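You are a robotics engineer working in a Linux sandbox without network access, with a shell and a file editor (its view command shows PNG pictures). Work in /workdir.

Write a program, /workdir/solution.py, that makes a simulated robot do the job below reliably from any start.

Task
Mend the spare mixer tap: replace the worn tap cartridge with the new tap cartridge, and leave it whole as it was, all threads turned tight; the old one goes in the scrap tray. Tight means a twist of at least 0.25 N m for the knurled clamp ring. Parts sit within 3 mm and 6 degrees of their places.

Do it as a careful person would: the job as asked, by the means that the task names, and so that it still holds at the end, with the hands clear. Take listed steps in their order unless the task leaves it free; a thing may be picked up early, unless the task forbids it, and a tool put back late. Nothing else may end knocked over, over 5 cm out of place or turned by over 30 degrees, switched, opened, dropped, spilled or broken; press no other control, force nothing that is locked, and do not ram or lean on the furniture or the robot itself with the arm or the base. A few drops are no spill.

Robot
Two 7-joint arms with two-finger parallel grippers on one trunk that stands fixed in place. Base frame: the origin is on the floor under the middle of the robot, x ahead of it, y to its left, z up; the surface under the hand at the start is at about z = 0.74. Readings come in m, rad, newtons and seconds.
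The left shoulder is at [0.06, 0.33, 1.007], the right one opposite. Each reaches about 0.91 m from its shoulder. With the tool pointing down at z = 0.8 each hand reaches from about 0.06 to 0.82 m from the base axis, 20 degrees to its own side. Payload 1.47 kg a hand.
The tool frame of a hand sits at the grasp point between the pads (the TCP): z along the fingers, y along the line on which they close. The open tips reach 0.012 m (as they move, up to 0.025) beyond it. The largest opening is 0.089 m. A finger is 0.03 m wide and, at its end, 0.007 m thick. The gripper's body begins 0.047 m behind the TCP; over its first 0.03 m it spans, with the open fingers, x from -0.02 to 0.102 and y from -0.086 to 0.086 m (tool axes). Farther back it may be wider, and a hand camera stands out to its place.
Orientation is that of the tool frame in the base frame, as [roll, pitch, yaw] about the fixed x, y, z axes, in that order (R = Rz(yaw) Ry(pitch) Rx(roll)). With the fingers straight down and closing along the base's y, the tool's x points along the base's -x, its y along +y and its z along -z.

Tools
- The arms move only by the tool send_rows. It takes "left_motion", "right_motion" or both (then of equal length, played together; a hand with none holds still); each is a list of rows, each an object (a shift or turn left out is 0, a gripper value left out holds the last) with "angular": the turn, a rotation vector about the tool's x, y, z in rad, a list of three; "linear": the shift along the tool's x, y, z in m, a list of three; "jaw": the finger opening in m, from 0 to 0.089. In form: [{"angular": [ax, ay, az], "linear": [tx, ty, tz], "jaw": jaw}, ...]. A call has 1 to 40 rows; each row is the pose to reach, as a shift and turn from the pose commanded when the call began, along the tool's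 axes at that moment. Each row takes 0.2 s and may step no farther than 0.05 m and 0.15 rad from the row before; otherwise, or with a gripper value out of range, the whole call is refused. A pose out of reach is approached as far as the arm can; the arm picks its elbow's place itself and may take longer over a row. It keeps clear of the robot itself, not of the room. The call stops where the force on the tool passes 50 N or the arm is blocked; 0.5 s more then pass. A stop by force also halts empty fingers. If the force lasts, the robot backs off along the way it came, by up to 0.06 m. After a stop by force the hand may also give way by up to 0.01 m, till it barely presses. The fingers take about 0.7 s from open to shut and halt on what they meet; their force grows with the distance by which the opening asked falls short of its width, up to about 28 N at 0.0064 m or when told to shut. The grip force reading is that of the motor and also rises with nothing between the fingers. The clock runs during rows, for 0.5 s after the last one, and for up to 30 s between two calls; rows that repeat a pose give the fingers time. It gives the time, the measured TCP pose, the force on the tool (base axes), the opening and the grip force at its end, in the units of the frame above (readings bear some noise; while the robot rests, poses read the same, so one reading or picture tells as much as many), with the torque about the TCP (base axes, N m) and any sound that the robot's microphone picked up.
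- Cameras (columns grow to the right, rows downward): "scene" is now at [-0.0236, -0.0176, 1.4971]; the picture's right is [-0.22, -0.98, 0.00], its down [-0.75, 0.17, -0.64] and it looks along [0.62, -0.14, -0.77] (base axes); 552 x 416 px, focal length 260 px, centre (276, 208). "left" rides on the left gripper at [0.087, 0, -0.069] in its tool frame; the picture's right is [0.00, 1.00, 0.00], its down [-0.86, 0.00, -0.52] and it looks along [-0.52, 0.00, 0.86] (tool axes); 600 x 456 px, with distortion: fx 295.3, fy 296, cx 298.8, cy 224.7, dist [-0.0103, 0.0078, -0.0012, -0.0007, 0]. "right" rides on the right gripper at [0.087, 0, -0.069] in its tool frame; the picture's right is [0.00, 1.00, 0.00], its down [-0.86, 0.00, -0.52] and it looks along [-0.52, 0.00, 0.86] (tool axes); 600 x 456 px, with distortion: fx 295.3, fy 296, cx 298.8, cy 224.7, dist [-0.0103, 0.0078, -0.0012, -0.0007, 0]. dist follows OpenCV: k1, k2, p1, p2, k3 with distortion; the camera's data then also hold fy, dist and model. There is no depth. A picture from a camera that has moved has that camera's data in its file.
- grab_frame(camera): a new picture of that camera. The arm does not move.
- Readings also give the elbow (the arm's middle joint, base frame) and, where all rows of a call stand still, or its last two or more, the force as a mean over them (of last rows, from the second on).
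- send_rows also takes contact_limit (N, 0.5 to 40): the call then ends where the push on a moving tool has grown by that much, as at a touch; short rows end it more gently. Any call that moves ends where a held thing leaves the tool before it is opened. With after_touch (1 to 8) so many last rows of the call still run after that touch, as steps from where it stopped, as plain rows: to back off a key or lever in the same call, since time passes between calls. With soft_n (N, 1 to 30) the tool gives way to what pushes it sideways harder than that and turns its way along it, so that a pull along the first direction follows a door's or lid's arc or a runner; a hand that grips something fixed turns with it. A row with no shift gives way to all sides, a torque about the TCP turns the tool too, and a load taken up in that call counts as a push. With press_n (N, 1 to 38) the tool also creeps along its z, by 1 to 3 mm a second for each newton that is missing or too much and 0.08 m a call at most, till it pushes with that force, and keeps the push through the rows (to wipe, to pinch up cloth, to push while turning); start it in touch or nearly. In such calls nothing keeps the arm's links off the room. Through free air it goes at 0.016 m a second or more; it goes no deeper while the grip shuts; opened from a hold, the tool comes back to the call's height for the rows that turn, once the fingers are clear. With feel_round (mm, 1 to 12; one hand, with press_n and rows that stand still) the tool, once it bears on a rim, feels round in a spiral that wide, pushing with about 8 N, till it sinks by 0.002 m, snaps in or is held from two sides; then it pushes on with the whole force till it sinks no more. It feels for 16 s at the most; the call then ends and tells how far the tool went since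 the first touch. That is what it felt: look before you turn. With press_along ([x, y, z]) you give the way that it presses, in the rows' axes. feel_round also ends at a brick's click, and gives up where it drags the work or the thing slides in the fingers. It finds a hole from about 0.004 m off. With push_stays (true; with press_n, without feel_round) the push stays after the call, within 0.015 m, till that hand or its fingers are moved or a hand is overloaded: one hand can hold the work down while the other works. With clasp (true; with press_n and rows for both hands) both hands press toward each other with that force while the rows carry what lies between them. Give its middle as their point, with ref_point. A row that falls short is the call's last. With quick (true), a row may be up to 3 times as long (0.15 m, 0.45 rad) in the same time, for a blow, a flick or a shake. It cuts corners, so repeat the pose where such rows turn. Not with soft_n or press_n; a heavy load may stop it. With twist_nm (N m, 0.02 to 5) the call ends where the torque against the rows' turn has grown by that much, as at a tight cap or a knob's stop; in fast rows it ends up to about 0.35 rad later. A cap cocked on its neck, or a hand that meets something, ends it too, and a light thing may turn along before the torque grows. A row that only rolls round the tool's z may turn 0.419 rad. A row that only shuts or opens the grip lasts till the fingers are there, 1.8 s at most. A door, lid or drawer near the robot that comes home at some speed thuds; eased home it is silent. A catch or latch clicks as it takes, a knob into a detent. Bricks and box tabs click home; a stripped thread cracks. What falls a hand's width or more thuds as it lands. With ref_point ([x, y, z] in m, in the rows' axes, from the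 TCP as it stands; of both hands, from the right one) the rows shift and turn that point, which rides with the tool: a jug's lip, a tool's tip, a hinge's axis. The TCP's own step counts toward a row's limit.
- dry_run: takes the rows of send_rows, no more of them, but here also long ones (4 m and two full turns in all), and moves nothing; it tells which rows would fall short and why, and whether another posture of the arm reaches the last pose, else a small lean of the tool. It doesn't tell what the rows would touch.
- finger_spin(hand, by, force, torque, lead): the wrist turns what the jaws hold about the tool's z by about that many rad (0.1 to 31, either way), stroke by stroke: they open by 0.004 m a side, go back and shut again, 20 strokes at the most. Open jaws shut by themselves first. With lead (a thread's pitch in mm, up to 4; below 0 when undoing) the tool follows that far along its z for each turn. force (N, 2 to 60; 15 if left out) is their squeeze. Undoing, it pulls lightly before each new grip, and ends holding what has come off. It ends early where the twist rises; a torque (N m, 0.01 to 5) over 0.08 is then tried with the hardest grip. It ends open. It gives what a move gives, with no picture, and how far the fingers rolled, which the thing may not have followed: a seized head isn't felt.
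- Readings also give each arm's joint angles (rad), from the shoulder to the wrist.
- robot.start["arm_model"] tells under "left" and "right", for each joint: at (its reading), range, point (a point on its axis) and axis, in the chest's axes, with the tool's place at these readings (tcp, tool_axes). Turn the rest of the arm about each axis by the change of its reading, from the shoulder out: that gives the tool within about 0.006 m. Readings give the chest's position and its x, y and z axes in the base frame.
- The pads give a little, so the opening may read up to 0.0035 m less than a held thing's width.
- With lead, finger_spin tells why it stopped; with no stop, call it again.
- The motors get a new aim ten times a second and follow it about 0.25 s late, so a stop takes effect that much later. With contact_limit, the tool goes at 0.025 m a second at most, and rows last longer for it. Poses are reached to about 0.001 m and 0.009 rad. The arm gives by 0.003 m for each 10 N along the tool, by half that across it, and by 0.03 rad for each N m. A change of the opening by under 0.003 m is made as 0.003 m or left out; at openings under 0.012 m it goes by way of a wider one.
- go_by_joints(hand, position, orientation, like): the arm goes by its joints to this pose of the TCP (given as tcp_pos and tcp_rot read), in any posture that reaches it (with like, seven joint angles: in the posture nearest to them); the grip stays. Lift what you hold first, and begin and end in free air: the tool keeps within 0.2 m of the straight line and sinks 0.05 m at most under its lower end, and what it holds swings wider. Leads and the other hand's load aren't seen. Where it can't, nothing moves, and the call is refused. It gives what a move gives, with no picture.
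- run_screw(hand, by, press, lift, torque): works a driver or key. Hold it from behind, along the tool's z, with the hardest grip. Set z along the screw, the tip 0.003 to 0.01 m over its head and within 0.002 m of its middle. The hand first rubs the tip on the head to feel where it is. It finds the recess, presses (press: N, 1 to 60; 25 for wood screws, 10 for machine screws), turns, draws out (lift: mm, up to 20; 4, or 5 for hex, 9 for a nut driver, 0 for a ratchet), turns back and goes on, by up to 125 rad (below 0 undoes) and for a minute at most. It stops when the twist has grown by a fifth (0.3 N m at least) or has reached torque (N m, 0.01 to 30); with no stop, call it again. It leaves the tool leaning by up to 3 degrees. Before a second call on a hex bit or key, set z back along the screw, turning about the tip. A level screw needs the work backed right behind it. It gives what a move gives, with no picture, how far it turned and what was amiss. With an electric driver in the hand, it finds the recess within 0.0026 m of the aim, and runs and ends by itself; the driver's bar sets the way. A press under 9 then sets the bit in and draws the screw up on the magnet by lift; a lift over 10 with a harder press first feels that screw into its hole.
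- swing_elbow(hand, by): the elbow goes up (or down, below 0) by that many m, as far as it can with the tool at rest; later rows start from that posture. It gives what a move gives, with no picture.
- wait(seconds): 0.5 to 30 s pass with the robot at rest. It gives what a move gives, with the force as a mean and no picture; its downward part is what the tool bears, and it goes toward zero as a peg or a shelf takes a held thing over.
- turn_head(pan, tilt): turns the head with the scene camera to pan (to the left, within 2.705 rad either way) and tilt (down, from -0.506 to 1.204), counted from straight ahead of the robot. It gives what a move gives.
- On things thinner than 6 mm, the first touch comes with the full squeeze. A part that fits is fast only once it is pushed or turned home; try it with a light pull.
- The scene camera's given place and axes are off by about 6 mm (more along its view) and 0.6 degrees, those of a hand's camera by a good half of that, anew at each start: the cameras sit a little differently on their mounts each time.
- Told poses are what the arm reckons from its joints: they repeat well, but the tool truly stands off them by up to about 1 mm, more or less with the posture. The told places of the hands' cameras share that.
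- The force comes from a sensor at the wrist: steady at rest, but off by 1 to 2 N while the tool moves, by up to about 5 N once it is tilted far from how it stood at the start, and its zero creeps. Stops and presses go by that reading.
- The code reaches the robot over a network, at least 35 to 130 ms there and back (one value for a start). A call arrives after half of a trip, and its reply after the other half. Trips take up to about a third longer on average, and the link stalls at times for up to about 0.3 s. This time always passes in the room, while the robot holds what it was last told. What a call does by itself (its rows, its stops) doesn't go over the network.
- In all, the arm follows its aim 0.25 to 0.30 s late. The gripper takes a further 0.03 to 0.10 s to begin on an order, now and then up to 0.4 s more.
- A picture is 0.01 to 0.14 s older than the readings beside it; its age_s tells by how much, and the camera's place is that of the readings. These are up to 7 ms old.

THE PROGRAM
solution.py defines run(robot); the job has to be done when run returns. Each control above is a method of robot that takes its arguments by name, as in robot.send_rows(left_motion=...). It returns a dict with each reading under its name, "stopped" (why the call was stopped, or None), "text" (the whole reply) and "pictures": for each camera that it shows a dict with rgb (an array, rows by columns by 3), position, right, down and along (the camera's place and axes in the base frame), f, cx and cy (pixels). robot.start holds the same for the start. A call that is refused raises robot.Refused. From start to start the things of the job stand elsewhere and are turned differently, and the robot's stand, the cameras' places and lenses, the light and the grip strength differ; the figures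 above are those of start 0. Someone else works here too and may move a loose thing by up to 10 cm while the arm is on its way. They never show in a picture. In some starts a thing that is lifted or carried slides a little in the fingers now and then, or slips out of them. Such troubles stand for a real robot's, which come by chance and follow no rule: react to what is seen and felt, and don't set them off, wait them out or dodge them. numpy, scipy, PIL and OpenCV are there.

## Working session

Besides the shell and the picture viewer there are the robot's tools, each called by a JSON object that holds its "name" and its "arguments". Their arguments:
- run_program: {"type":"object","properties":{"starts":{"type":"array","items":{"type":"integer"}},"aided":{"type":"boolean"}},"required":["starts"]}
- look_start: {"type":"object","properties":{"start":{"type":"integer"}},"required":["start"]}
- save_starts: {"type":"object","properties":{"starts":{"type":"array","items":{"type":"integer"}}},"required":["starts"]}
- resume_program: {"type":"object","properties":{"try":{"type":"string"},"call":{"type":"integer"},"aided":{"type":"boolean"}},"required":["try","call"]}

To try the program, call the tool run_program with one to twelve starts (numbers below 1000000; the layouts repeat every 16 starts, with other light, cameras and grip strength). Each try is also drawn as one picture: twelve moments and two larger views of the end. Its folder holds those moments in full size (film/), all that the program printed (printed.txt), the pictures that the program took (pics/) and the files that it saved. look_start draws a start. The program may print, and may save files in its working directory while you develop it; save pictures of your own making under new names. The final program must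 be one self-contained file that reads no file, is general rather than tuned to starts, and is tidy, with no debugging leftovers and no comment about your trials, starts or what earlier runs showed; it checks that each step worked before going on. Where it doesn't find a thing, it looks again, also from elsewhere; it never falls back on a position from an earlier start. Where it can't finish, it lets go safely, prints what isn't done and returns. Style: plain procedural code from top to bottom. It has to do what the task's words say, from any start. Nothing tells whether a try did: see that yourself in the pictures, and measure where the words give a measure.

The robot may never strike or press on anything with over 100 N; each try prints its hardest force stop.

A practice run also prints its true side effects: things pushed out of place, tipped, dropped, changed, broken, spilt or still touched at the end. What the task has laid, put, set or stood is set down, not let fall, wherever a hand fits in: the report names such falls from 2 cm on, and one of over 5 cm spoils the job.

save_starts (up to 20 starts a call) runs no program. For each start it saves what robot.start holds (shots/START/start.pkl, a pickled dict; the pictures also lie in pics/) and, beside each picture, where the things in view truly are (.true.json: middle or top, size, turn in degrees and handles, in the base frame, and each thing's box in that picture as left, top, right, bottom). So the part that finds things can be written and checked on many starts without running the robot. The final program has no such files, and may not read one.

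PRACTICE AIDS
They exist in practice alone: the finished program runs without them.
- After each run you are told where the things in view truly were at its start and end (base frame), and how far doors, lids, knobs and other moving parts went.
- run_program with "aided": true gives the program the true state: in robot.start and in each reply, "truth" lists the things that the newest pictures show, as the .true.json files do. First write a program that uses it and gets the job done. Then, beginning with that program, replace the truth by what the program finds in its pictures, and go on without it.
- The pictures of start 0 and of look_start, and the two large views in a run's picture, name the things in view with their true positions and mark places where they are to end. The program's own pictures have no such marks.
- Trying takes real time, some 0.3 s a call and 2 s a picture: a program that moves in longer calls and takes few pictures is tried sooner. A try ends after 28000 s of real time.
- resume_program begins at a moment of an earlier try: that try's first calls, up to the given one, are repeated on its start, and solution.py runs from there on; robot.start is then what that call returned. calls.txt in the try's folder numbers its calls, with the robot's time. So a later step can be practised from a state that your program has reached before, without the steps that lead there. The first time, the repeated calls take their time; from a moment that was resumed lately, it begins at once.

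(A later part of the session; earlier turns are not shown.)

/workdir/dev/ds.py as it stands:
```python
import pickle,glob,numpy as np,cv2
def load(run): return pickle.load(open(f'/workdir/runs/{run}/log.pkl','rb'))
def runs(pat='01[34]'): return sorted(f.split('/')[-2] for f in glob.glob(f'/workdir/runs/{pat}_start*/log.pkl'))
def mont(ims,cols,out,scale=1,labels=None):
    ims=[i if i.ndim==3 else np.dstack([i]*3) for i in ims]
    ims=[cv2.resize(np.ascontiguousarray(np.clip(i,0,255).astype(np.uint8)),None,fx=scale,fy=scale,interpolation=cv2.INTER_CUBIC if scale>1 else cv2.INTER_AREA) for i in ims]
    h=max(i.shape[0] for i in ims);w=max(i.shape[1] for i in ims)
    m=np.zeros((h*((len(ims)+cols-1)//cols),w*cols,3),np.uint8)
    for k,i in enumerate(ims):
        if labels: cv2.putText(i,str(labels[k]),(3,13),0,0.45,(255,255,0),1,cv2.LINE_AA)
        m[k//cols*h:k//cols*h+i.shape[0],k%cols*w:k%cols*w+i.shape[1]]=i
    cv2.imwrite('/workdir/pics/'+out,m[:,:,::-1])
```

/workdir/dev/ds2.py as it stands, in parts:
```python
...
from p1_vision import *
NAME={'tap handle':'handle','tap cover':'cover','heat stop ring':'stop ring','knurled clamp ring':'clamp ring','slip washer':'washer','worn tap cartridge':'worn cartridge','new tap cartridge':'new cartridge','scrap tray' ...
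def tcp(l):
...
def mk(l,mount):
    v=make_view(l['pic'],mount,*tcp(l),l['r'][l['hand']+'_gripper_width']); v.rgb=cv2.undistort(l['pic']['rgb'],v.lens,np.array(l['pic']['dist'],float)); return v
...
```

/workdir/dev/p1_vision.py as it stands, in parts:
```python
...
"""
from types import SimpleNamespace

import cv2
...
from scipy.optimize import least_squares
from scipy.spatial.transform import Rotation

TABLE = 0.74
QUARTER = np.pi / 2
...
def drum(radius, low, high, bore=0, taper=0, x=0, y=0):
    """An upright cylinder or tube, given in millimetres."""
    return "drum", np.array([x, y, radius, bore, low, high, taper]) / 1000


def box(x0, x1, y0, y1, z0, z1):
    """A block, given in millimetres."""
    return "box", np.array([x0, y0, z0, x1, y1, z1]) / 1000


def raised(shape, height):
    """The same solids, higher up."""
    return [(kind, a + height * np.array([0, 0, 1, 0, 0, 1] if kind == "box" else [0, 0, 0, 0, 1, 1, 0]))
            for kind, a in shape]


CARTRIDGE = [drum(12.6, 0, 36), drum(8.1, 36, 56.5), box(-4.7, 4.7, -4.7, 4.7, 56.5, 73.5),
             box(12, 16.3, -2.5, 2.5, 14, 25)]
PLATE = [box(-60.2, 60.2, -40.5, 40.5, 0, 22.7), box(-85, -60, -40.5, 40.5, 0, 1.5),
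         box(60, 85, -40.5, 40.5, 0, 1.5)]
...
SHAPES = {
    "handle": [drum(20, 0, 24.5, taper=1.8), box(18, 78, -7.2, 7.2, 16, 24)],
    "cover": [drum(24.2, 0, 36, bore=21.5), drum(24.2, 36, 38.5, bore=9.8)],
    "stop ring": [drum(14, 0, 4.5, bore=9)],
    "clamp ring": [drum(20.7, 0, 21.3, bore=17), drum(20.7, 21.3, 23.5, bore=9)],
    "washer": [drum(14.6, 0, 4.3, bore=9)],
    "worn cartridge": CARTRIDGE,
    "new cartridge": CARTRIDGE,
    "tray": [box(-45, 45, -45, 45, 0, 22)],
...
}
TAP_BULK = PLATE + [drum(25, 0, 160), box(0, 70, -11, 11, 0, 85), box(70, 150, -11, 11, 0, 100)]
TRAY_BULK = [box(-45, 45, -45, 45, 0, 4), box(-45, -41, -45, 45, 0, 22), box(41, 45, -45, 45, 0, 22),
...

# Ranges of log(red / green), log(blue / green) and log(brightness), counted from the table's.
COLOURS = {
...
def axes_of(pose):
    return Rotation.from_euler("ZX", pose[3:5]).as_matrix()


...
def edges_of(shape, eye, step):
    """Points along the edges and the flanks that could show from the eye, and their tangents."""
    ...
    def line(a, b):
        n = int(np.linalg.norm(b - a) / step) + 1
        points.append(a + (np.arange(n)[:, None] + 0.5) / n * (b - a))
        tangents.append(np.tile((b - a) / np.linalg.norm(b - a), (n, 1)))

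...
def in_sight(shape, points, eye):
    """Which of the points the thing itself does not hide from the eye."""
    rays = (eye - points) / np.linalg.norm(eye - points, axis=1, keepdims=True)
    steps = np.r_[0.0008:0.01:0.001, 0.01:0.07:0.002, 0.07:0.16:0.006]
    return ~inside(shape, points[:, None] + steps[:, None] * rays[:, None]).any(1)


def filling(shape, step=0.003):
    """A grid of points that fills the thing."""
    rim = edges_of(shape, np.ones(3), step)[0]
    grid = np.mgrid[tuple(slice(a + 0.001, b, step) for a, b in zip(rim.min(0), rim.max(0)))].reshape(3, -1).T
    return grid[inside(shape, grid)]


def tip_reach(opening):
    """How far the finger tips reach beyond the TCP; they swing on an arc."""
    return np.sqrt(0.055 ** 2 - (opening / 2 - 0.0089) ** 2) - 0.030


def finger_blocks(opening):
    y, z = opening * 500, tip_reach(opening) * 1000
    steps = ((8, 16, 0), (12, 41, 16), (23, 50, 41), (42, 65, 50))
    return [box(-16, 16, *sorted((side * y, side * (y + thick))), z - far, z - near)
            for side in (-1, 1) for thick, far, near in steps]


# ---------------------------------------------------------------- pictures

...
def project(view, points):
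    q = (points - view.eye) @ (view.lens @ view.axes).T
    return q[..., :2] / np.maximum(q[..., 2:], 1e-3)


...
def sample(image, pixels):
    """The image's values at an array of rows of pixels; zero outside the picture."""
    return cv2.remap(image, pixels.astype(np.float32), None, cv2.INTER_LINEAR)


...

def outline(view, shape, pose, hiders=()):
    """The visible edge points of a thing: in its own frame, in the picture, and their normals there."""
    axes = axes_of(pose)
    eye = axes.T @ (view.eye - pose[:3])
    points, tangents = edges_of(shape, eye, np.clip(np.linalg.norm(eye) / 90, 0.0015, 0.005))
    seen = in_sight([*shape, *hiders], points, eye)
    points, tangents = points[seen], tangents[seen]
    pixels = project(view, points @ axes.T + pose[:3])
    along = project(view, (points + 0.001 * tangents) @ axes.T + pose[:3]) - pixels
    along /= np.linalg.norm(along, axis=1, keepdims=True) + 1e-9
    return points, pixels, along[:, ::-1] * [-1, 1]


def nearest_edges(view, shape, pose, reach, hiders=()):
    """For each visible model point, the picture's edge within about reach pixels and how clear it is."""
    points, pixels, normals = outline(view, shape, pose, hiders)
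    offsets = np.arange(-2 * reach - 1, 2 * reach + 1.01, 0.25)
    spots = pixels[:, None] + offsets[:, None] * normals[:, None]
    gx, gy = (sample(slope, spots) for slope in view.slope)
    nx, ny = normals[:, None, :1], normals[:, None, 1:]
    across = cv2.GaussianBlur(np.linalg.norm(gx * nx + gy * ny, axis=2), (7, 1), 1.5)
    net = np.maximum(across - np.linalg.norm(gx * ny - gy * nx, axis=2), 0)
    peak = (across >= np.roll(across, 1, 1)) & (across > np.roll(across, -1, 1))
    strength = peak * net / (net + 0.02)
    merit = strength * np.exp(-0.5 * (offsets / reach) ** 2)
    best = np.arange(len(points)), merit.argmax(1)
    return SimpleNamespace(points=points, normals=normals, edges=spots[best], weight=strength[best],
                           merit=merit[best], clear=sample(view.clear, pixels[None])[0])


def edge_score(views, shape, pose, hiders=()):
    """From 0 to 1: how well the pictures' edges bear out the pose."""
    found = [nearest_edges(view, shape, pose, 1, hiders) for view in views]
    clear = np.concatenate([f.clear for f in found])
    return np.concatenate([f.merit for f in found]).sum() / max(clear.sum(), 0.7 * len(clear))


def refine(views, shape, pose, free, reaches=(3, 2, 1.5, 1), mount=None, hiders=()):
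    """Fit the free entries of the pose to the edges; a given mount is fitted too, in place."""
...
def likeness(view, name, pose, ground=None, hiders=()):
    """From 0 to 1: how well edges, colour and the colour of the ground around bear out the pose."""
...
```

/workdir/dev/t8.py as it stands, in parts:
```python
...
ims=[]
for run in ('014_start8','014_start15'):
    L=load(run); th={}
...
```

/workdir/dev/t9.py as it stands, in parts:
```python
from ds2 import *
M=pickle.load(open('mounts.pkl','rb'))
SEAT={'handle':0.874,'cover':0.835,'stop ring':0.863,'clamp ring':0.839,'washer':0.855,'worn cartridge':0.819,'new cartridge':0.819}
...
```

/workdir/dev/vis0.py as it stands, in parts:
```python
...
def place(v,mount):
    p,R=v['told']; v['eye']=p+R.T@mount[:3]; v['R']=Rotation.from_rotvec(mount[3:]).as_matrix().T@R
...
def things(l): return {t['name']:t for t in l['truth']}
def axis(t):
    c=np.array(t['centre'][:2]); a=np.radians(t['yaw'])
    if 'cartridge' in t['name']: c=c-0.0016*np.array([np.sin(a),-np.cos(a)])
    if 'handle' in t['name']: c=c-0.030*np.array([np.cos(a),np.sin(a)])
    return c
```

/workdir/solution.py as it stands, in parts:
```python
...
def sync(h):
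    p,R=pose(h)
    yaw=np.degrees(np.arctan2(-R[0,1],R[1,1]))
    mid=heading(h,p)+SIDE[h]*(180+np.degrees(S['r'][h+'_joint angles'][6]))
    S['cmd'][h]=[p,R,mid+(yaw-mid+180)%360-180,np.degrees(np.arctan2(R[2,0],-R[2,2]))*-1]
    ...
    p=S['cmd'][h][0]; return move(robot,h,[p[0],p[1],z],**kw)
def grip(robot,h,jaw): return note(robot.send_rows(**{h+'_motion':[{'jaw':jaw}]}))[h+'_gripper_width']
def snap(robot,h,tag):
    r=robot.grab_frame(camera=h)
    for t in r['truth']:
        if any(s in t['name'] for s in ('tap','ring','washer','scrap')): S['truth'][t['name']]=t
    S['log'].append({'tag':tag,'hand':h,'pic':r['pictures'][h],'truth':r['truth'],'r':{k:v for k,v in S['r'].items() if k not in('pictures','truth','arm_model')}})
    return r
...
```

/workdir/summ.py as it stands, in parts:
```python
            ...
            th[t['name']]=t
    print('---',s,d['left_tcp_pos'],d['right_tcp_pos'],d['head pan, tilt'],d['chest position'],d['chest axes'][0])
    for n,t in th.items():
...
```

View /workdir/pics/a.png

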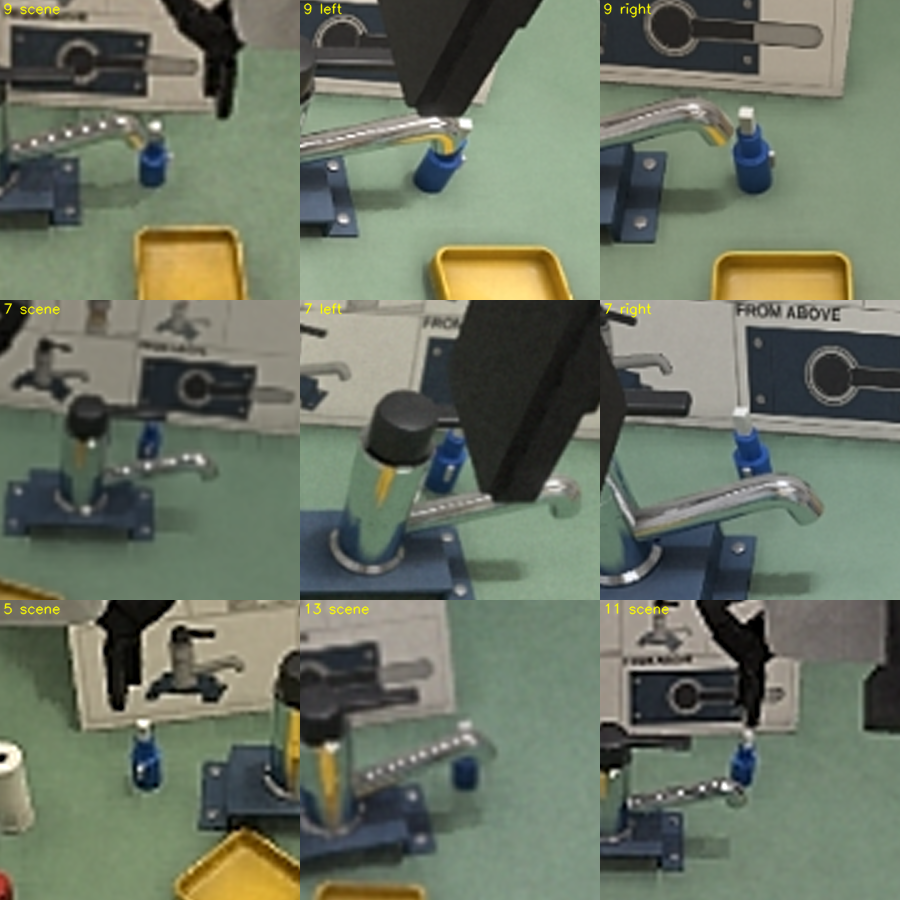

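```bash
cd /workdir/dev; python3 - <<'E'
from ds2 import *
M=pickle.load(open('mounts.pkl','rb'))
ims=[]
for run in ['014_start16','014_start8']:
    L=load(run); h=L[3]['hand']; c=axis(things(L[3])['tap cover'])
    for l in [l for l in L[:4] if l['hand']==h]:
        v=mk(l,M[run]); res=0.0004
        Z,Y=np.meshgrid(np.arange(0.91,0.74,-res),np.arange(0.03,-0.17,-res),indexing='ij')
        im=sample(v.rgb,project(v,np.dstack([Y*0+c[0],Y+c[1],Z]))).copy()
        for z in np.arange(0.76,0.91,0.02): cv2.line(im,(0,int((0.91-z)/res)),(500,int((0.91-z)/res)),(255,0,0),1); cv2.putText(im,'%.2f'%z,(0,int((0.91-z)/res)),0,0.4,(255,255,0))
        for y in np.arange(0,0.17,0.02): cv2.line(im,(int((0.03+y)/res),0),(int((0.03+y)/res),430),(255,0,0),1); cv2.putText(im,'%d'%round(y*1000),(int((0.03+y)/res),12),0,0.4,(255,255,0))
        ims.append(im)
mont(ims,2,'a.png',0.9)
E
```

```text
(no output)
```

View /workdir/pics/a.png

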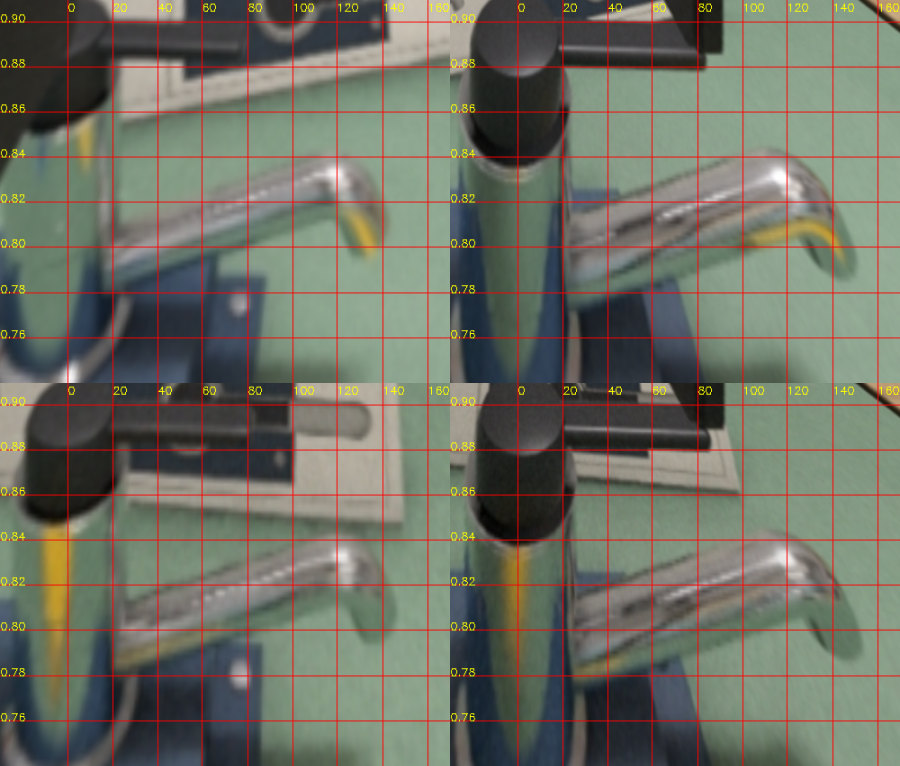

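```bash
cd /workdir/dev; python3 - <<'E'
import re
s=open('p1_vision.py').read()
s=s.replace('''from types import SimpleNamespace
''','''from itertools import product
from types import SimpleNamespace
''').replace('''from scipy.spatial.transform import Rotation
''','''from scipy.spatial import cKDTree
from scipy.spatial.transform import Rotation
''')
a=s.index('TAP_BULK ='); b=s.index('# Ranges of log')
s=s[:a]+'''BULKS = {
    **SHAPES,
    "tap": PLATE + [drum(25, 0, 134), drum(8, 134, 160), box(20, 70, -9, 9, 48, 83), box(70, 128, -9, 9, 65, 97),
                    drum(8.5, 58, 85, x=135)],
    "tray": [box(-45, 45, -45, 45, 0, 4), box(-45, -41, -45, 45, 0, 22), box(41, 45, -45, 45, 0, 22),
             box(-45, 45, -45, -41, 0, 22), box(-45, 45, 41, 45, 0, 22)],
}

# width: what the jaws meet. hold: how far above the foot the finger tips grip. seat and top: the heights
# of foot and top on the tap. span: the opening with which the finger tips land on that top.
PARTS = {
    "handle": SimpleNamespace(width=0.040, hold=0.005, seat=0.874, top=0.899, span=0.020),
    "cover": SimpleNamespace(width=0.048, hold=0.013, seat=0.835, top=0.874, span=0.030),
    "stop ring": SimpleNamespace(width=0.027, hold=0.001, seat=0.863, top=0.868, span=0.021),
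    "clamp ring": SimpleNamespace(width=0.041, hold=0.004, seat=0.839, top=0.863, span=0.031),
    "washer": SimpleNamespace(width=0.0285, hold=0.001, seat=0.855, top=0.860, span=0.021),
    "worn cartridge": SimpleNamespace(width=0.009, hold=0.060, seat=0.819, top=0.893, span=0.0),
    "new cartridge": SimpleNamespace(width=0.009, hold=0.060, seat=0.819, top=0.893, span=0.0),
}

'''+s[b:]
# hiders are no longer needed
s=s.replace(', hiders=()','').replace(', hiders)',')').replace('[*shape, *hiders]','shape')
open('p1_vision.py','w').write(s)
E
grep -n hiders p1_vision.py
cat > p2_motion.py <<'E'


# ---------------------------------------------------------------- moving
# The pose of a tool is [x, y, z, yaw, tilt]: at yaw 0 its camera is on the robot's side, and a tilt raises it.

SAFE = 0.97
job = SimpleNamespace()


class Setback(Exception):
    """A step went wrong in a way that another try may mend."""


def wrap(angle, centre=0):
    return centre + (angle - centre + np.pi) % (2 * np.pi) - np.pi


def tool_axes(tool):
    return Rotation.from_euler("ZY", tool[3:5]).as_matrix() * [-1, 1, -1]


def tool_pose(position, axes):
    return np.r_[position, np.arctan2(-axes[0, 1], axes[1, 1]), np.arctan2(axes[2, 0], -axes[2, 2])]


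def at_height(tool, z):
    return np.r_[tool[:2], z, tool[3:]]


def middle_yaw(hand, tool):
    """The yaw at which the wrist is in the middle of its range."""
    return np.arctan2(tool[1] - hand.shoulder[1], tool[0] - hand.shoulder[0]) + hand.side * np.pi


def spare_reach(hand, tool):
    wrist = tool[:3] - 0.247 * tool_axes(tool)[:, 2] - hand.shoulder
    return 0.645 - np.hypot(wrist[2], np.hypot(wrist[0], wrist[1]) - 0.076)


def ease(hand, tool):
    """Positive if the arm can take the pose: the lesser of its spare reach and its wrist's spare turn."""
    return min(spare_reach(hand, tool), 0.05 * (2.75 - abs(wrap(tool[3] - middle_yaw(hand, tool)))))


def within_reach(tool):
    """The pose, drawn in toward the shoulder as far as need be."""
    tool = np.array(tool)
    while spare_reach(job.hand, tool) < 0.002:
        tool[:2] += 0.002 * (job.hand.shoulder[:2] - tool[:2])
    return tool


def reading(name):
    return np.array(job.reply[f"{job.hand.name}_{name}"])


def measured():
    return reading("tcp_pos"), Rotation.from_euler("xyz", reading("tcp_rot")).as_matrix()


def here():
    """The measured pose, with the yaw counted on through the wrist's whole range."""
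    tool = tool_pose(*measured())
    tool[3] = wrap(tool[3], middle_yaw(job.hand, tool) + job.hand.side * reading("joint angles")[6])
    return tool


def send(rows, **options):
    """Play rows; tells whether they ended at a touch."""
    job.reply = job.robot.send_rows(**{f"{job.hand.name}_motion": rows}, **options)
    job.snapped |= "snap" in job.reply["text"].partition("heard:")[2]
    stop = job.reply["stopped"] or ""
    if job.held and reading("gripper_width") < 0.004:
        job.held = None
        raise Setback("it slipped out of the fingers")
    if "passed its limit" in stop or "blocked" in stop:
        raise Setback("the arm ran into something")
    return "as much as was asked" in stop


def move(goal, step=0.03, jaw=None, **options):
    """Go straight to a pose; tells whether a touch ended the move."""
    goal = np.r_[goal[:3], wrap(goal[3], middle_yaw(job.hand, goal)), goal[4]]
    for _ in range(12):
        start, (position, axes) = here(), measured()
        count = int(max(np.linalg.norm(goal[:3] - start[:3]) / step, np.linalg.norm(goal[3:] - start[3:]) / 0.125)) + 1
        rows = [{"linear": (axes.T @ (tool[:3] - position)).tolist(),
                 "angular": Rotation.from_matrix(axes.T @ tool_axes(tool)).as_rotvec().tolist(),
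                 **({} if jaw is None else {"jaw": jaw})} for tool in np.linspace(start, goal, count + 1)[1:25]]
        if send(rows, **options):
            return True
        if count == len(rows):
            return False
    raise Setback("the arm cannot get there")


def creep(goal, step=0.005, limit=6):
    """Go to a pose among things, where no touch is expected."""
    if move(goal, step, contact_limit=limit):
        raise Setback("something was in the way")


def touch_down(goal):
    """Come down on something that is expected at about this pose; tells how much higher it was met."""
    if not move(at_height(goal, goal[2] + 0.012), 0.005, contact_limit=4):
        move(at_height(goal, goal[2] - 0.010), 0.002, contact_limit=3)
    return here()[2] - goal[2]


def rise(z=SAFE):
    if here()[2] < z - 0.002:
        move(within_reach(at_height(here(), z)), 0.015)


def set_jaws(opening):
    send([{"jaw": opening}])
    return reading("gripper_width")


def withdraw():
    rise()
    move(np.array([0.25, 0.36 * job.hand.side, 1.08, 0.3 * job.hand.side, 0]))


def use(hand):
    """Work with this hand from now on; the other one gets out of its way."""
    if hand is not job.hand:
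        withdraw()
        job.hand = hand


# ---------------------------------------------------------------- looking

VOXELS = np.mgrid[0.3:0.9:0.005, -0.5:0.5:0.005, TABLE:TABLE + 0.275:0.01].transpose(3, 1, 2, 0)


def look():
    """Take a picture. Wherever it shows the bare table, the space in front of that is known to be free."""
    picture = job.robot.grab_frame(camera=job.hand.name)["pictures"][job.hand.name]
    view = make_view(picture, job.hand.mount, *measured(), float(reading("gripper_width")))
    bare = cv2.erode(view.colour["table"], np.ones((2, 2)))
    job.free |= np.logical_or.accumulate([sample(bare, project(view, level)) > 0.9 for level in VOXELS])
    return view


def look_at(spot, turn=QUARTER, z=SAFE, back=0.0):
    """Look down at a spot, with the tool turned to the hand's own side and set back toward its camera."""
    yaw = job.hand.side * turn
    rise(min(z, SAFE))
    move(within_reach(np.array([spot[0] - back * np.cos(yaw), spot[1] - back * np.sin(yaw), z, yaw, 0])))
    return look()


def survey():
    """Bring both hands over the table, find the tap and choose the hand that is to work on it."""
    views = []
    for hand in sorted(job.hands, key=lambda hand: abs(job.reply[f"{hand.name}_tcp_pos"][1])):
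        job.reply = job.robot.go_by_joints(hand=hand.name, position=[0.42, 0.17 * hand.side, 1.08],
                                           orientation=[np.pi, 0, np.pi], like=[0.3, -0.3, 0.1, 1.9, 0, 1.4, -2.7])
    for job.hand in job.hands:
        set_jaws(0.089)
        views.append(look())
    rests = [(TABLE, yaw, 0) for yaw in np.radians(np.arange(0, 180, 10))]
    for job.hand, ahead in ((job.hand, None), *product(job.hands, (0.52, 0.62))):
        if ahead:
            views = [look_at([ahead, 0.17 * job.hand.side], 0.3, 1.05)]
        found = [item for view in views for item in search(view, "tap", rests, [0.6, 0], 0.45)]
        score, pose = max(found, key=lambda item: item[0], default=(0, None))
        if score > 0.25:
            job.places["tap"] = pose
            job.worker, job.hand = sorted(job.hands, key=lambda hand: -hand.side * pose[1])
            return use(job.worker)
    raise Setback("the tap is nowhere to be seen")


def calibrate(shape, stands):
    """Fit the tap and the camera's mount to views from several sides; gives the tap's pose and the views."""
    views = [look_at(job.places["tap"], *stand) for stand in stands]
    mount = job.hand.mount.copy()
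    pose = refine(views, shape, job.places["tap"], [0, 1, 3], (6, 5, 4, 3, 2, 1.5, 1), mount)
    if edge_score(views, shape, pose) < 0.3:
        raise Setback("the views of the tap do not agree")
    job.hand.mount = mount
    return pose, views


def measure_tap():
    """Measure the tap, and tell its spout's end from the other by the handle's lever."""
    tap, views = calibrate(SHAPES["tap"], [(turn, SAFE, 0.037) for turn in (0.35, 3 * QUARTER, QUARTER)])
    tap[3] = max((tap[3], tap[3] + np.pi), key=lambda yaw: sum(
        likeness(view, "handle", np.r_[tap[:2], PARTS["handle"].seat, yaw, 0]) for view in views))
    job.places["tap"] = tap


def measure_axis():
    """With the handle off, measure again on the cover and the stem, from as close as the parts are handled."""
    shape = (SHAPES["tap"] + raised(SHAPES["cover"], PARTS["cover"].seat - TABLE)
             + raised(CARTRIDGE[1:3], PARTS["worn cartridge"].seat - TABLE))
    set_jaws(0.089)
    stands = [(QUARTER, SAFE, 0.037), (QUARTER, 0.91, 0), (3 * QUARTER, 0.91, 0), (3 * QUARTER, SAFE, 0.037)]
    job.places["tap"] = calibrate(shape, stands)[0]


def spot(name, view, centre, radius):
    """The thing's pose if the view shows it standing within the radius."""
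    count, period = {"handle": (24, 4), "tray": (9, 1)}.get(name, (4, 1) if "cartridge" in name else (1, 4))
    yaws = job.places["tap"][3] + np.arange(count) * period * QUARTER / count
    found = search(view, name, [(TABLE, yaw, 0) for yaw in yaws], centre[:2], radius)
    if name != "tray" and "tray" in job.places:
        found += search(view, name, [(TABLE + 0.004, yaw, 0) for yaw in yaws], job.places["tray"][:2], 0.045, "yellow")
    score, pose = max(found, key=lambda item: item[0], default=(0, None))
    return pose if score > 0.3 else None


def key_side(views, pose):
    """The cartridge's yaw, out of the four that its square stem allows: the one with the white key in place."""
    key = filling(CARTRIDGE[3:], 0.001)
    key = key[key[:, 0] > 0.0135][::5]

    def whiteness(yaw):
        axes, total = axes_of([0, 0, 0, yaw, pose[4]]), 0
        for view in views:
            seen = in_sight(CARTRIDGE[:3], key, axes.T @ (view.eye - pose[:3]))
            total += (seen * sample(view.colour["silver"], project(view, key @ axes.T + pose[:3])[None])).mean()
        return total

    return max(pose[3] + np.arange(4) * QUARTER, key=whiteness)


def locate(name):
    """Find a loose thing: first where it was last seen, then all over the table."""
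    last = job.places.get(name, job.places["tap"] - [0.1, 0, 0, 0, 0])
    sweep = sorted(product((0.4, 0.55, 0.7), (-0.2, 0, 0.2)), key=lambda xy: np.linalg.norm(xy - last[:2]))
    for centre, turn in product([last[:2], *sweep], (QUARTER, 3 * QUARTER)):
        view = look_at(centre, turn)
        pose = spot(name, view, centre, 0.25)
        if pose is None:
            continue
        if name == "new cartridge" or np.linalg.norm(pose[:2] - last[:2]) > 0.005:
            views = [look_at(pose, turn), look_at(pose, 4 * QUARTER - turn)]
            pose = refine(views, SHAPES[name], pose, [0, 1, 3])
            if name == "new cartridge":
                pose[3] = key_side(views, pose)
            if np.mean([likeness(view, name, pose) for view in views]) < 0.3:
                continue
        job.places[name] = pose
        return
    raise Setback(f"the {name} is nowhere to be seen")


def recheck(name):
    """From close above, see that the part is still there and measure its place anew."""
    view = look()
    pose = refine([view], SHAPES[name], job.places[name], [0, 1, 3] if name == "handle" else [0, 1], (4, 3, 2, 1.5, 1))
    if likeness(view, name, pose) < 0.25 or np.linalg.norm(pose[:2] - job.places[name][:2]) > 0.006:
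        raise Setback("it is no longer where it was")
    job.places[name] = pose


# ---------------------------------------------------------------- planning

def placed(points, pose):
    return points @ axes_of(pose).T + pose[:3]


def obstacles(without):
    """A tree of points in all things but one, and in all space that no picture has shown to be free."""
    known = {name: placed(filling(BULKS[name]), pose) for name, pose in job.places.items()}
    gaps = cKDTree(np.vstack(list(known.values()))[:, :2]).query(VOXELS[0, ..., :2], distance_upper_bound=0.012)[0]
    others = [points for name, points in known.items() if name != without]
    return cKDTree(np.vstack([VOXELS[~job.free & np.isinf(gaps)], *others]), balanced_tree=False)


def gripper_points(opening):
    body = [box(-20, 20, -50, 50, -77, -47), box(20, 110, -45, 45, -110, -47), drum(50, -200, -77)]
    return np.vstack([edges_of(finger_blocks(opening), np.ones(3), 0.005)[0], filling(body, 0.02),
                      edges_of(body, np.ones(3), 0.015)[0]])


def room(tree, points, enough):
    """How far the points are from any obstacle, up to enough; of two that touch, the deeper one gets less."""
    gaps = np.minimum(tree.query(points, distance_upper_bound=enough)[0], enough)
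    return gaps.min() + gaps.mean() - enough


def grasp_for(name, pose, turn, tilt=0.0, shift=0.0):
    """The tool's pose for gripping a part: turned from its yaw, tilted, and with the part off the pads' middle."""
    part = PARTS[name]
    tool = np.r_[pose[:2], pose[2] + part.hold + 0.005 * abs(tilt), pose[3] + turn, tilt]
    tool[:3] -= tool_axes(tool) @ [shift - 0.028 * tilt, 0, tip_reach(part.width)]
    return tool


def carried(grasp, pose, target):
    """Where a tool that grips a part at its pose has to go to bring it to the target."""
    turn = axes_of(target) @ axes_of(pose).T
    return tool_pose(target[:3] + turn @ (grasp[:3] - pose[:3]), turn @ tool_axes(grasp))


def plan_grasp(name, target):
    """The best hand and grip for a part on the table, and whether they can take it straight to the target."""
    pose, tree, points = job.places[name], obstacles(name), gripper_points(PARTS[name].width + 0.014)
    turns = [0, np.pi] if name == "handle" else np.arange(0, 4, 1 if "cartridge" in name else 1 / 3) * QUARTER
    grips = [(0, 0), (-0.35, 0), (0.35, 0), (0, -0.009), (0, 0.009)]
    options = []
    for hand, turn, (tilt, shift) in product(job.hands, turns, grips):
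        grasp = grasp_for(name, pose, turn, tilt, shift)
        direct = hand is job.worker and not tilt and ease(hand, carried(grasp, pose, target)) > 0.003
        merit = min(room(tree, points @ tool_axes(grasp).T + grasp[:3], 0.01), 2 * ease(hand, grasp))
        merit += 0.004 * direct - 0.003 * abs(tilt) - 0.2 * abs(shift) + 0.0005 * np.cos(grasp[3] - hand.side * QUARTER)
        options.append((merit, hand, (turn, tilt, shift), direct))
    return max(options, key=lambda option: option[0])[1:]


def plan_parking(name, grasp, pose):
    """A free place near the tap for a part, within easy reach of this hand and of the working one."""
    tree, tap = obstacles(name), job.places["tap"]
    fingers = gripper_points(PARTS[name].width + 0.014) @ tool_axes(grasp).T
    outside = edges_of(SHAPES[name], np.ones(3), 0.01)[0]

    def merit(target):
        tool = carried(grasp, pose, target)
        reach = min(ease(job.hand, tool), spare_reach(job.worker, at_height(tool, SAFE) * [1, 1, 1, 1, 0]))
        space = min(room(tree, placed(outside, target), 0.04) / 2, room(tree, fingers + tool[:3], 0.02))
        return min(reach, space) - 0.02 * np.linalg.norm(target[:2] - tap[:2])

    spots = np.mgrid[0.35:tap[0] - 0.05:0.015, tap[1] - 0.24:tap[1] + 0.24:0.015].reshape(2, -1).T
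    return max((np.r_[xy, TABLE, pose[3], 0] for xy in spots), key=merit)
E
cat > p3_job.py <<'E'


# ---------------------------------------------------------------- handling

def seat_of(name):
    """The part's pose on the tap; the cartridge's key lies a quarter turn from the spout."""
    tap = job.places["tap"]
    return np.r_[tap[:2], PARTS[name].seat, tap[3] - QUARTER * ("cartridge" in name), 0]


def over_tap(name, turn=QUARTER):
    """The grip on a part that sits on the tap."""
    tap = job.places["tap"]
    return grasp_for(name, seat_of(name), tap[3] + np.pi * (job.hand.side > 0) - seat_of(name)[3])


def clasp(name):
    width = set_jaws(0)
    if abs(width - PARTS[name].width) > 0.003:
        set_jaws(min(max(width, PARTS[name].width) + 0.014, 0.089))
        raise Setback(f"the jaws closed to {width * 1000:.0f} mm")


def hold(name, pose):
    """Note how the part lies in the jaws; they have drawn it to their middle."""
    position, axes = measured()
    pose = pose - np.r_[axes[:, 1] * (axes[:, 1] @ (pose[:3] - position)), 0, 0]
    job.held = SimpleNamespace(name=name, grasp=here(), pose=pose)


def tool_at(target):
    return carried(job.held.grasp, job.held.pose, target)


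def release():
    name, job.held = job.held.name, None
    set_jaws(PARTS[name].width + 0.014)


def carry_over(target):
    """Lift the held part clear of the tap and bring it over the target."""
    foot = 0.868 if "cartridge" in job.held.name else 0.908
    z = tool_at(at_height(target, foot))[2]
    rise(z)
    move(within_reach(at_height(tool_at(target), z)))


def set_down(target):
    """Stand the held part at the target below it."""
    name = job.held.name
    height = touch_down(tool_at(target))
    if abs(height) > 0.009:
        raise Setback("it did not come to rest where it should")
    job.places[name] = target
    release()
    creep(at_height(here(), here()[2] + 0.03))


def park():
    target = plan_parking(job.held.name, job.held.grasp, job.held.pose)
    job.places[job.held.name] = target
    carry_over(target)
    set_down(target)


def pick(name, target):
    """Take a part from the table, by way of a better place if it cannot be taken to the target from where it is."""
    for _ in range(3):
        use(job.worker)
        locate(name)
        hand, grip, direct = plan_grasp(name, target)
        use(hand)
        grasp = grasp_for(name, job.places[name], *grip)
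        move(within_reach(at_height(grasp, SAFE)), jaw=PARTS[name].width + 0.014)
        creep(within_reach(at_height(grasp, grasp[2] + 0.05)))
        recheck(name)
        grasp = grasp_for(name, job.places[name], *grip)
        creep(at_height(grasp, grasp[2] + 0.035))
        if move(grasp, 0.004, contact_limit=4) and here()[2] > grasp[2] + 0.003:
            raise Setback("something was in the way")
        clasp(name)
        recheck(name)
        if "cartridge" in name:
            job.places[name][3] = here()[3] - grip[0]
        hold(name, job.places[name])
        creep(at_height(here(), here()[2] + 0.04), limit=10)
        if direct:
            return
        park()
    raise Setback("no grip takes it to its place")


def feel_top(name, press=0):
    """How much higher than it should the part stands on the tap; well below zero if it is not there."""
    part = PARTS[name]
    tool = at_height(over_tap(name), part.top + tip_reach(part.span))
    use(job.worker)
    rise(0.935)
    move(at_height(tool, max(here()[2], 0.935)), jaw=part.span)
    set_jaws(part.span)
    move(at_height(tool, 0.935))
    touch_down(tool)
    if press:
        send([{}] * 10, press_n=press)
    excess = here()[2] - tool[2]
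    rise(0.935)
    return excess


def unscrew():
    """Undo the gripped clamp ring in long strokes of the wrist, until a light pull lifts it."""
    tool, width = over_tap("clamp ring"), PARTS["clamp ring"].width
    job.reply = job.robot.finger_spin(hand=job.hand.name, by=-1, force=60, lead=-1.5)
    turned, middle = 1, middle_yaw(job.hand, tool)
    for _ in range(8):
        set_jaws(width + 0.014)
        move(np.r_[tool[:2], tool[2] + min(turned, 19) * 0.0015 / (2 * np.pi), middle - 2.45, 0])
        clasp("clamp ring")
        turned += 4.9
        move(np.r_[tool[:2], tool[2] + min(turned, 19) * 0.0015 / (2 * np.pi), middle + 2.45, 0])
        if turned > 20:
            loose = here()
            if not move(at_height(loose, loose[2] + 0.012), 0.002, contact_limit=8):
                return loose
            move(loose)
    raise Setback("it does not come off its thread")


def lift_off(name, excess):
    """Take a part off the tap."""
    grasp, pose = over_tap(name), seat_of(name)
    if excess > 0.002:
        grasp[2] += excess
        pose[2] += excess
    set_jaws(PARTS[name].width + 0.014)
    move(grasp, 0.004, contact_limit=5)
    clasp(name)
    hold(name, pose)
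    if name == "clamp ring":
        job.held = None
        loose = unscrew()
        job.held = SimpleNamespace(name=name, grasp=loose, pose=pose + [0, 0, loose[2] - grasp[2], loose[3] - grasp[3], 0])
        job.held.pose[3] = wrap(loose[3] - grasp[3] + pose[3])
    creep(at_height(here(), here()[2] + 0.03), 0.003, limit=35 if name == "cover" else 15)


def in_tray():
    tray = job.places["tray"]
    return np.abs(axes_of(tray).T @ (job.places["worn cartridge"] - tray)[:3]).max() < 0.032


def scrap():
    """Stand the held cartridge in the tray, following the tray if it has been moved."""
    for _ in range(3):
        tray = job.places["tray"]
        target = np.r_[tray[:2], TABLE + 0.004, job.held.pose[3], 0]
        job.places["worn cartridge"] = target
        carry_over(target)
        seen = spot("tray", look(), tray, 0.2)
        if seen is None:
            return park()
        job.places["tray"] = seen
        if np.linalg.norm(seen[:2] - tray[:2]) < 0.008:
            return set_down(target)
    raise Setback("the tray does not stay in its place")


def tighten():
    """Screw the clamp ring down until the twist is well over what counts as tight."""
    for _ in range(6):
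        job.reply = job.robot.finger_spin(hand=job.hand.name, by=26, force=25, lead=1.5, torque=0.38)
        if "rose to the torque" in (job.reply["stopped"] or ""):
            return
    raise Setback("it does not get tight")


def insert(name):
    """Lower the held part onto the tap, feeling for the way in if it lands on an edge."""
    seat = seat_of(name)
    if name == "clamp ring":
        seat[2] += 0.0045
    carry_over(seat)
    tool = tool_at(seat)
    move(at_height(tool, here()[2]))
    if touch_down(tool) > 0.003:
        send([{}] * 5, press_n=10, feel_round=3)
        if here()[2] - tool[2] > 0.009:
            raise Setback("it does not go on")
    elif name in ("new cartridge", "handle"):
        send([{}] * 8, press_n=10)
    job.places.pop(name)
    if name == "clamp ring":
        job.held = None
        tighten()
    else:
        release()


# ---------------------------------------------------------------- the job

def take_off(name):
    excess = feel_top(name)
    if excess > -0.003:
        lift_off(name, excess)
        scrap() if name == "worn cartridge" else park()
    locate(name)
    if name == "worn cartridge":
        locate("tray")
        if not in_tray():
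            pick(name, at_height(job.places["tray"], TABLE + 0.004))
            scrap()
            raise Setback("it has to be seen in the tray")


def put_on(name):
    excess = feel_top(name) if job.retrying else -1
    if excess > 0.002:
        lift_off(name, excess)
        park()
    if excess < -0.003 or excess > 0.002:
        pick(name, seat_of(name))
        job.snapped = False
        insert(name)
    excess = feel_top(name, 28 if name == "cover" else 0)
    if abs(excess) > 0.002:
        raise Setback(f"it stands {excess * 1000:.1f} mm off its height")


def let_go():
    """After a setback: put down what is still held, and get the hand up."""
    if job.held:
        park()
    rise()


def persist(step, *arguments):
    """Do a step, trying again after each setback."""
    job.retrying = False
    for _ in range(5):
        try:
            if job.retrying:
                let_go()
            return step(*arguments)
        except (Setback, job.robot.Refused) as setback:
            print(f"{step.__name__} {' '.join(arguments)}: {setback}")
            job.retrying = True
    raise Setback(f"{step.__name__} {' '.join(arguments)}")


def run(robot):
    job.robot, job.reply, job.places, job.held, job.snapped = robot, robot.start, {}, None, False
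    job.free = np.zeros(VOXELS.shape[:-1], bool)
    chest, chest_axes = np.array(robot.start["chest position"]), np.array(robot.start["chest axes"])
    job.hands = [SimpleNamespace(name=name, side=side, mount=np.zeros(6),
                                 shoulder=chest + robot.start["arm_model"][name]["point"][0] @ chest_axes)
                 for name, side in (("left", 1), ("right", -1))]
    job.hand = job.hands[0]
    try:
        persist(survey)
        persist(measure_tap)
        persist(locate, "tray")
        persist(locate, "new cartridge")
        persist(take_off, "handle")
        persist(measure_axis)
        for name in ("cover", "stop ring", "clamp ring", "washer", "worn cartridge"):
            persist(take_off, name)
        for name in ("new cartridge", "washer", "clamp ring", "stop ring", "cover", "handle"):
            persist(put_on, name)
        print("The tap is mended.")
    except Setback as failure:
        print("Not done:", failure)
        let_go()
    withdraw()
E
cat > harness.py <<'E'


# ---- dev harness
import builtins as _b, pickle as _pk, time as _t, traceback as _tb
_LOG = open('log.txt', 'w', buffering=1)
_S = {'truth': {}, 'n': 0, 'pic': 0, 'views': []}
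_NAME = {'tap handle': 'handle', 'tap cover': 'cover', 'heat stop ring': 'stop ring', 'knurled clamp ring': 'clamp ring', 'slip washer': 'washer', 'worn tap cartridge': 'worn cartridge', 'new tap cartridge': 'new cartridge', 'scrap tray': 'tray'}
def _f(a):
    if isinstance(a, np.ndarray) and a.ndim == 1 and a.size == 5: return '[%.1f %.1f %.1f %.0f %.0f]' % (*(a[:3] * 1000), *np.degrees(a[3:]))
    if isinstance(a, np.ndarray) and a.size < 9: return str(np.round(a, 4).tolist())
    if isinstance(a, (float, np.floating)): return '%.4f' % a
    if isinstance(a, SimpleNamespace): return getattr(a, 'name', 'v%s' % getattr(a, 'id', ''))
    if isinstance(a, (list, tuple)): return '(' + ', '.join(_f(x) for x in a[:4]) + ')' if not (a and isinstance(a[0], tuple) and isinstance(a[0][0], str)) else 'shape'
    return str(a)[:40]
def _log(*a): _b.print('%.0f #%d' % (getattr(job, 'reply', {}).get('clock', 0), _S['n']), *a, file=_LOG)
def print(*a):
    _log('PRINT', *a); _b.print('%.0f' % job.reply['clock'], *a)
def _true(name):
    t = _S['truth'].get(name)
    if t is None: return None
    c = np.array(t['centre'][:2]); a = np.radians(t['yaw'])
    if t['tilt'] < 20:
        if 'cartridge' in name: c = c - 0.0016 * np.array([np.sin(a), -np.cos(a)]); a -= np.pi / 2
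        if name == 'handle': c = c - 0.030 * np.array([np.cos(a), np.sin(a)])
    return np.r_[c, t['foot_top_z'][0], a, np.radians(t['tilt'])]
class _Proxy:
    def __init__(s, robot): s._r = robot; s.start = robot.start; s.Refused = robot.Refused
    def __getattr__(s, k):
        def call(**kw):
            r = getattr(s._r, k)(**kw); _S['n'] += 1
            if k == 'grab_frame':
                _S['truth'] = {_NAME[t['name']]: t for t in r.get('truth', []) if t['name'] in _NAME}
                _S['pic'] += 1
                _S['views'].append({'id': _S['pic'], 'call': _S['n'], 'hand': job.hand.name, 'mount': job.hand.mount.copy(), 'truth': r.get('truth', []), 'pic': r['pictures'][kw['camera']], 'places': {n: p.copy() for n, p in job.places.items()}, 'r': {a: b for a, b in job.reply.items() if a not in ('pictures', 'truth', 'arm_model')}})
                return r
            extra = [l[:170] for l in r['text'].split('\n') if not l.startswith(('clock', 'left_', 'right_', 'chest', 'head', 'left joints', 'right joints', 'stops so', 'strokes')) and 'as much as was asked' not in l]
            if extra: _log('   >>', ' | '.join(extra))
            if any(o in kw for o in ('press_n', 'feel_round')): _log('   press', {a: b for a, b in kw.items() if 'motion' not in a}, r[job.hand.name + '_tcp_pos'], r[job.hand.name + '_ft_force'])
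            return r
        return call
_depth = [0]
def _wrap(name, after=None):
    fn = globals()[name]
    def w(*a, **k):
        t0 = _t.process_time(); _depth[0] += 1
        try: out = fn(*a, **k)
        finally: _depth[0] -= 1
        dt = _t.process_time() - t0
        _log(' ' * _depth[0] + name, *[_f(x) for x in a], '->', _f(out), after(a, k, out) if after else '', '(%.1fs)' % dt if dt > 1.5 else '')
        return out
    w.__name__ = name; globals()[name] = w
def _err(name, pose):
    t = _true(name)
    return '' if t is None or pose is None else 'ERR ' + _f(np.r_[pose[:3] - t[:3], wrap(pose[3] - t[3]), t[4]])
_mv = make_view
def make_view(*a):
    v = _mv(*a); v.id = _S['pic']; return v
_search = search
def search(view, name, *a):
    out = _search(view, name, *a); _log('      search', name, 'v%d' % view.id, [(round(float(s), 2), _f(p)) for s, p in out[:1]], [round(float(s), 2) for s, p in out[1:] if np.linalg.norm(p[:2] - out[0][1][:2]) > 0.03][:1]); return out
_move = move
def move(goal, *a, **k):
    out = _move(goal, *a, **k); d = here() - goal; d[3] = wrap(d[3])
    _log('        move', _f(np.array(goal)), k.get('contact_limit', ''), 'touch' if out else '', 'off', _f(d), 'F', reading('ft_force').tolist(), 'w', reading('gripper_width')); return out
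for _n in ('feel_top', 'touch_down', 'plan_grasp', 'plan_parking', 'key_side', 'take_off', 'put_on', 'tighten', 'unscrew'): _wrap(_n)
_wrap('calibrate', lambda a, k, o: 'mount %s score %.2f' % (np.round(job.hand.mount * 1000, 1), edge_score(o[1], a[0], o[0])))
_wrap('locate', lambda a, k, o: _f(job.places[a[0]]) + _err(a[0], job.places[a[0]]))
_wrap('recheck', lambda a, k, o: 'v%d ' % _S['pic'] + _f(job.places[a[0]]) + _err(a[0], job.places[a[0]]))
_wrap('hold', lambda a, k, o: 'offset %s' % np.round(measured()[1].T @ (a[1][:3] - measured()[0]) * 1000, 1))
_run = run
def run(robot):
    try: _run(_Proxy(robot))
    except Exception: _log(_tb.format_exc()); _b.print(_tb.format_exc()[-600:])
    _pk.dump({'views': _S['views'], 'free': np.packbits(job.free)}, open('log.pkl', 'wb'))
E
cat > build.sh <<'E'
#!/bin/bash
# build.sh [dev]  -> /workdir/solution.py
cd /workdir/dev
cat p1_vision.py p2_motion.py p3_job.py > sol.py
if [ "$1" = dev ]; then cat sol.py harness.py > ../solution.py; else cp sol.py ../solution.py; fi
python3 -m pyflakes sol.py 2>/dev/null; python3 -c "import ast;ast.parse(open('../solution.py').read())"; wc -l sol.py
E
chmod +x build.sh; ./build.sh dev; python3 - <<'E'
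import time
from sol import *
t=time.time(); p=gripper_points(0.04); print(p.shape,time.time()-t, VOXELS.shape)
job.places={'tap':np.array([0.65,-0.03,0.74,-np.pi/2,0]),'tray':np.array([0.5,0,0.74,0,0]),'new cartridge':np.array([0.739,-0.109,0.74,np.radians(-187),0])}
job.free=np.ones(VOXELS.shape[:-1],bool); job.free[:,VOXELS[0,:,0,0]>0.78]=False
job.hands=[SimpleNamespace(name=n,side=s,mount=np.zeros(6),shoulder=np.array([0.06,0.33*s,1.007])) for n,s in (('left',1),('right',-1))]
job.hand=job.worker=job.hands[1]
t=time.time(); print(plan_grasp('new cartridge',seat_of('new cartridge'))[1:],time.time()-t)
for n in ('handle','cover'):
    t=time.time(); g=over_tap(n); q=plan_parking(n,g,seat_of(n)); job.places[n]=q; print(g,q,time.time()-t)
E
```

```text
945 sol.py
(873, 3) 0.0042040348052978516 (28, 121, 200, 3)
((np.float64(3.141592653589793), 0, 0), np.True_) 0.0814664363861084
[ 0.65       -0.03        0.90286827 -1.57079633  0.        ] [ 0.545      -0.105       0.74       -1.57079633  0.        ] 0.41491127014160156
[ 0.65       -0.03        0.87088658 -1.57079633  0.        ] [ 0.56        0.105       0.74       -1.57079633  0.        ] 0.4506053924560547
```

```bash
cd /workdir/dev; python3 - <<'E'
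s=open('p3_job.py').read()
def rep(a,b):
    global s
    assert s.count(a)==1,(s.count(a),a); s=s.replace(a,b)
def between(a,b,new):
    global s
    i=s.index(a); j=s.index(b,i); s=s[:i]+new+s[j:]
between('def over_tap','def clasp','''def over_tap(name):
    """The grip on a part that sits on the tap: the jaws close across the spout's line."""
    spout = job.places["tap"][3]
    yaw = spout + np.pi * round((job.hand.side * QUARTER - spout) / np.pi)
    return grasp_for(name, seat_of(name), yaw - seat_of(name)[3])


''')
between('def hold(','def tool_at','''def lift(name, pose, limit=10):
    """Lift a gripped part from its pose and note how it lies in the jaws, which have drawn it to their middle."""
    grasp, across = here(), measured()[1][:, 1]
    pose = pose - np.r_[across * (across @ (pose[:3] - grasp[:3])), 0, 0]
    if move(at_height(grasp, grasp[2] + 0.035), 0.003, contact_limit=limit):
        move(grasp, 0.003, contact_limit=limit)
        raise Setback("it is caught on something")
    job.held = SimpleNamespace(name=name, grasp=grasp, pose=pose)


''')
rep('''        hold(name, job.places[name])
        creep(at_height(here(), here()[2] + 0.04), limit=10)
''','''        lift(name, job.places[name])
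''')
rep('''        set_jaws(min(max(width, PARTS[name].width) + 0.014, 0.089))
''','')
rep('''            loose = here()
            if not move(at_height(loose, loose[2] + 0.012), 0.002, contact_limit=8):
                return loose
            move(loose)
''','''            if not move(at_height(here(), here()[2] + 0.012), 0.002, contact_limit=8):
                return move(at_height(tool, here()[2]))
''')
between('    hold(name, pose)\n    if name == "clamp ring"','def in_tray','''    if name == "clamp ring":
        unscrew()
        pose[2] += here()[2] - grasp[2]
    lift(name, pose, 35 if name == "cover" else 15)


''')
rep('''    job.places.pop(name)
''','')
rep('''mm off its height")
''','''mm off its height")
    job.places.pop(name)
''')
rep('''    if job.held:
        park()
    rise()
''','''    if job.held:
        park()
    elif reading("grip_force") > 5:
        set_jaws(min(reading("gripper_width") + 0.014, 0.089))
    rise()
''')
open('p3_job.py','w').write(s)
s=open('p2_motion.py').read()
rep('''    if job.held and reading("gripper_width") < 0.004:''','''    if "left the tool" in stop or job.held and reading("gripper_width") < 0.004:''')
rep('''    return reading("gripper_width")''','''    return float(reading("gripper_width"))''')
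open('p2_motion.py','w').write(s)
s=open('harness.py').read()
rep("""_wrap('hold', lambda a, k, o: 'offset %s' % np.round(measured()[1].T @ (a[1][:3] - measured()[0]) * 1000, 1))""","""_wrap('lift', lambda a, k, o: 'offset %s' % np.round(tool_axes(job.held.grasp).T @ (a[1][:3] - job.held.grasp[:3]) * 1000, 1))""")
open('harness.py','w').write(s)
E
sed -i 's/set_jaws(min(reading("gripper_width") + 0.014, 0.089))/set_jaws(min(float(reading("gripper_width")) + 0.014, 0.089))/' p3_job.py; ./build.sh dev
```

```text
944 sol.py
```

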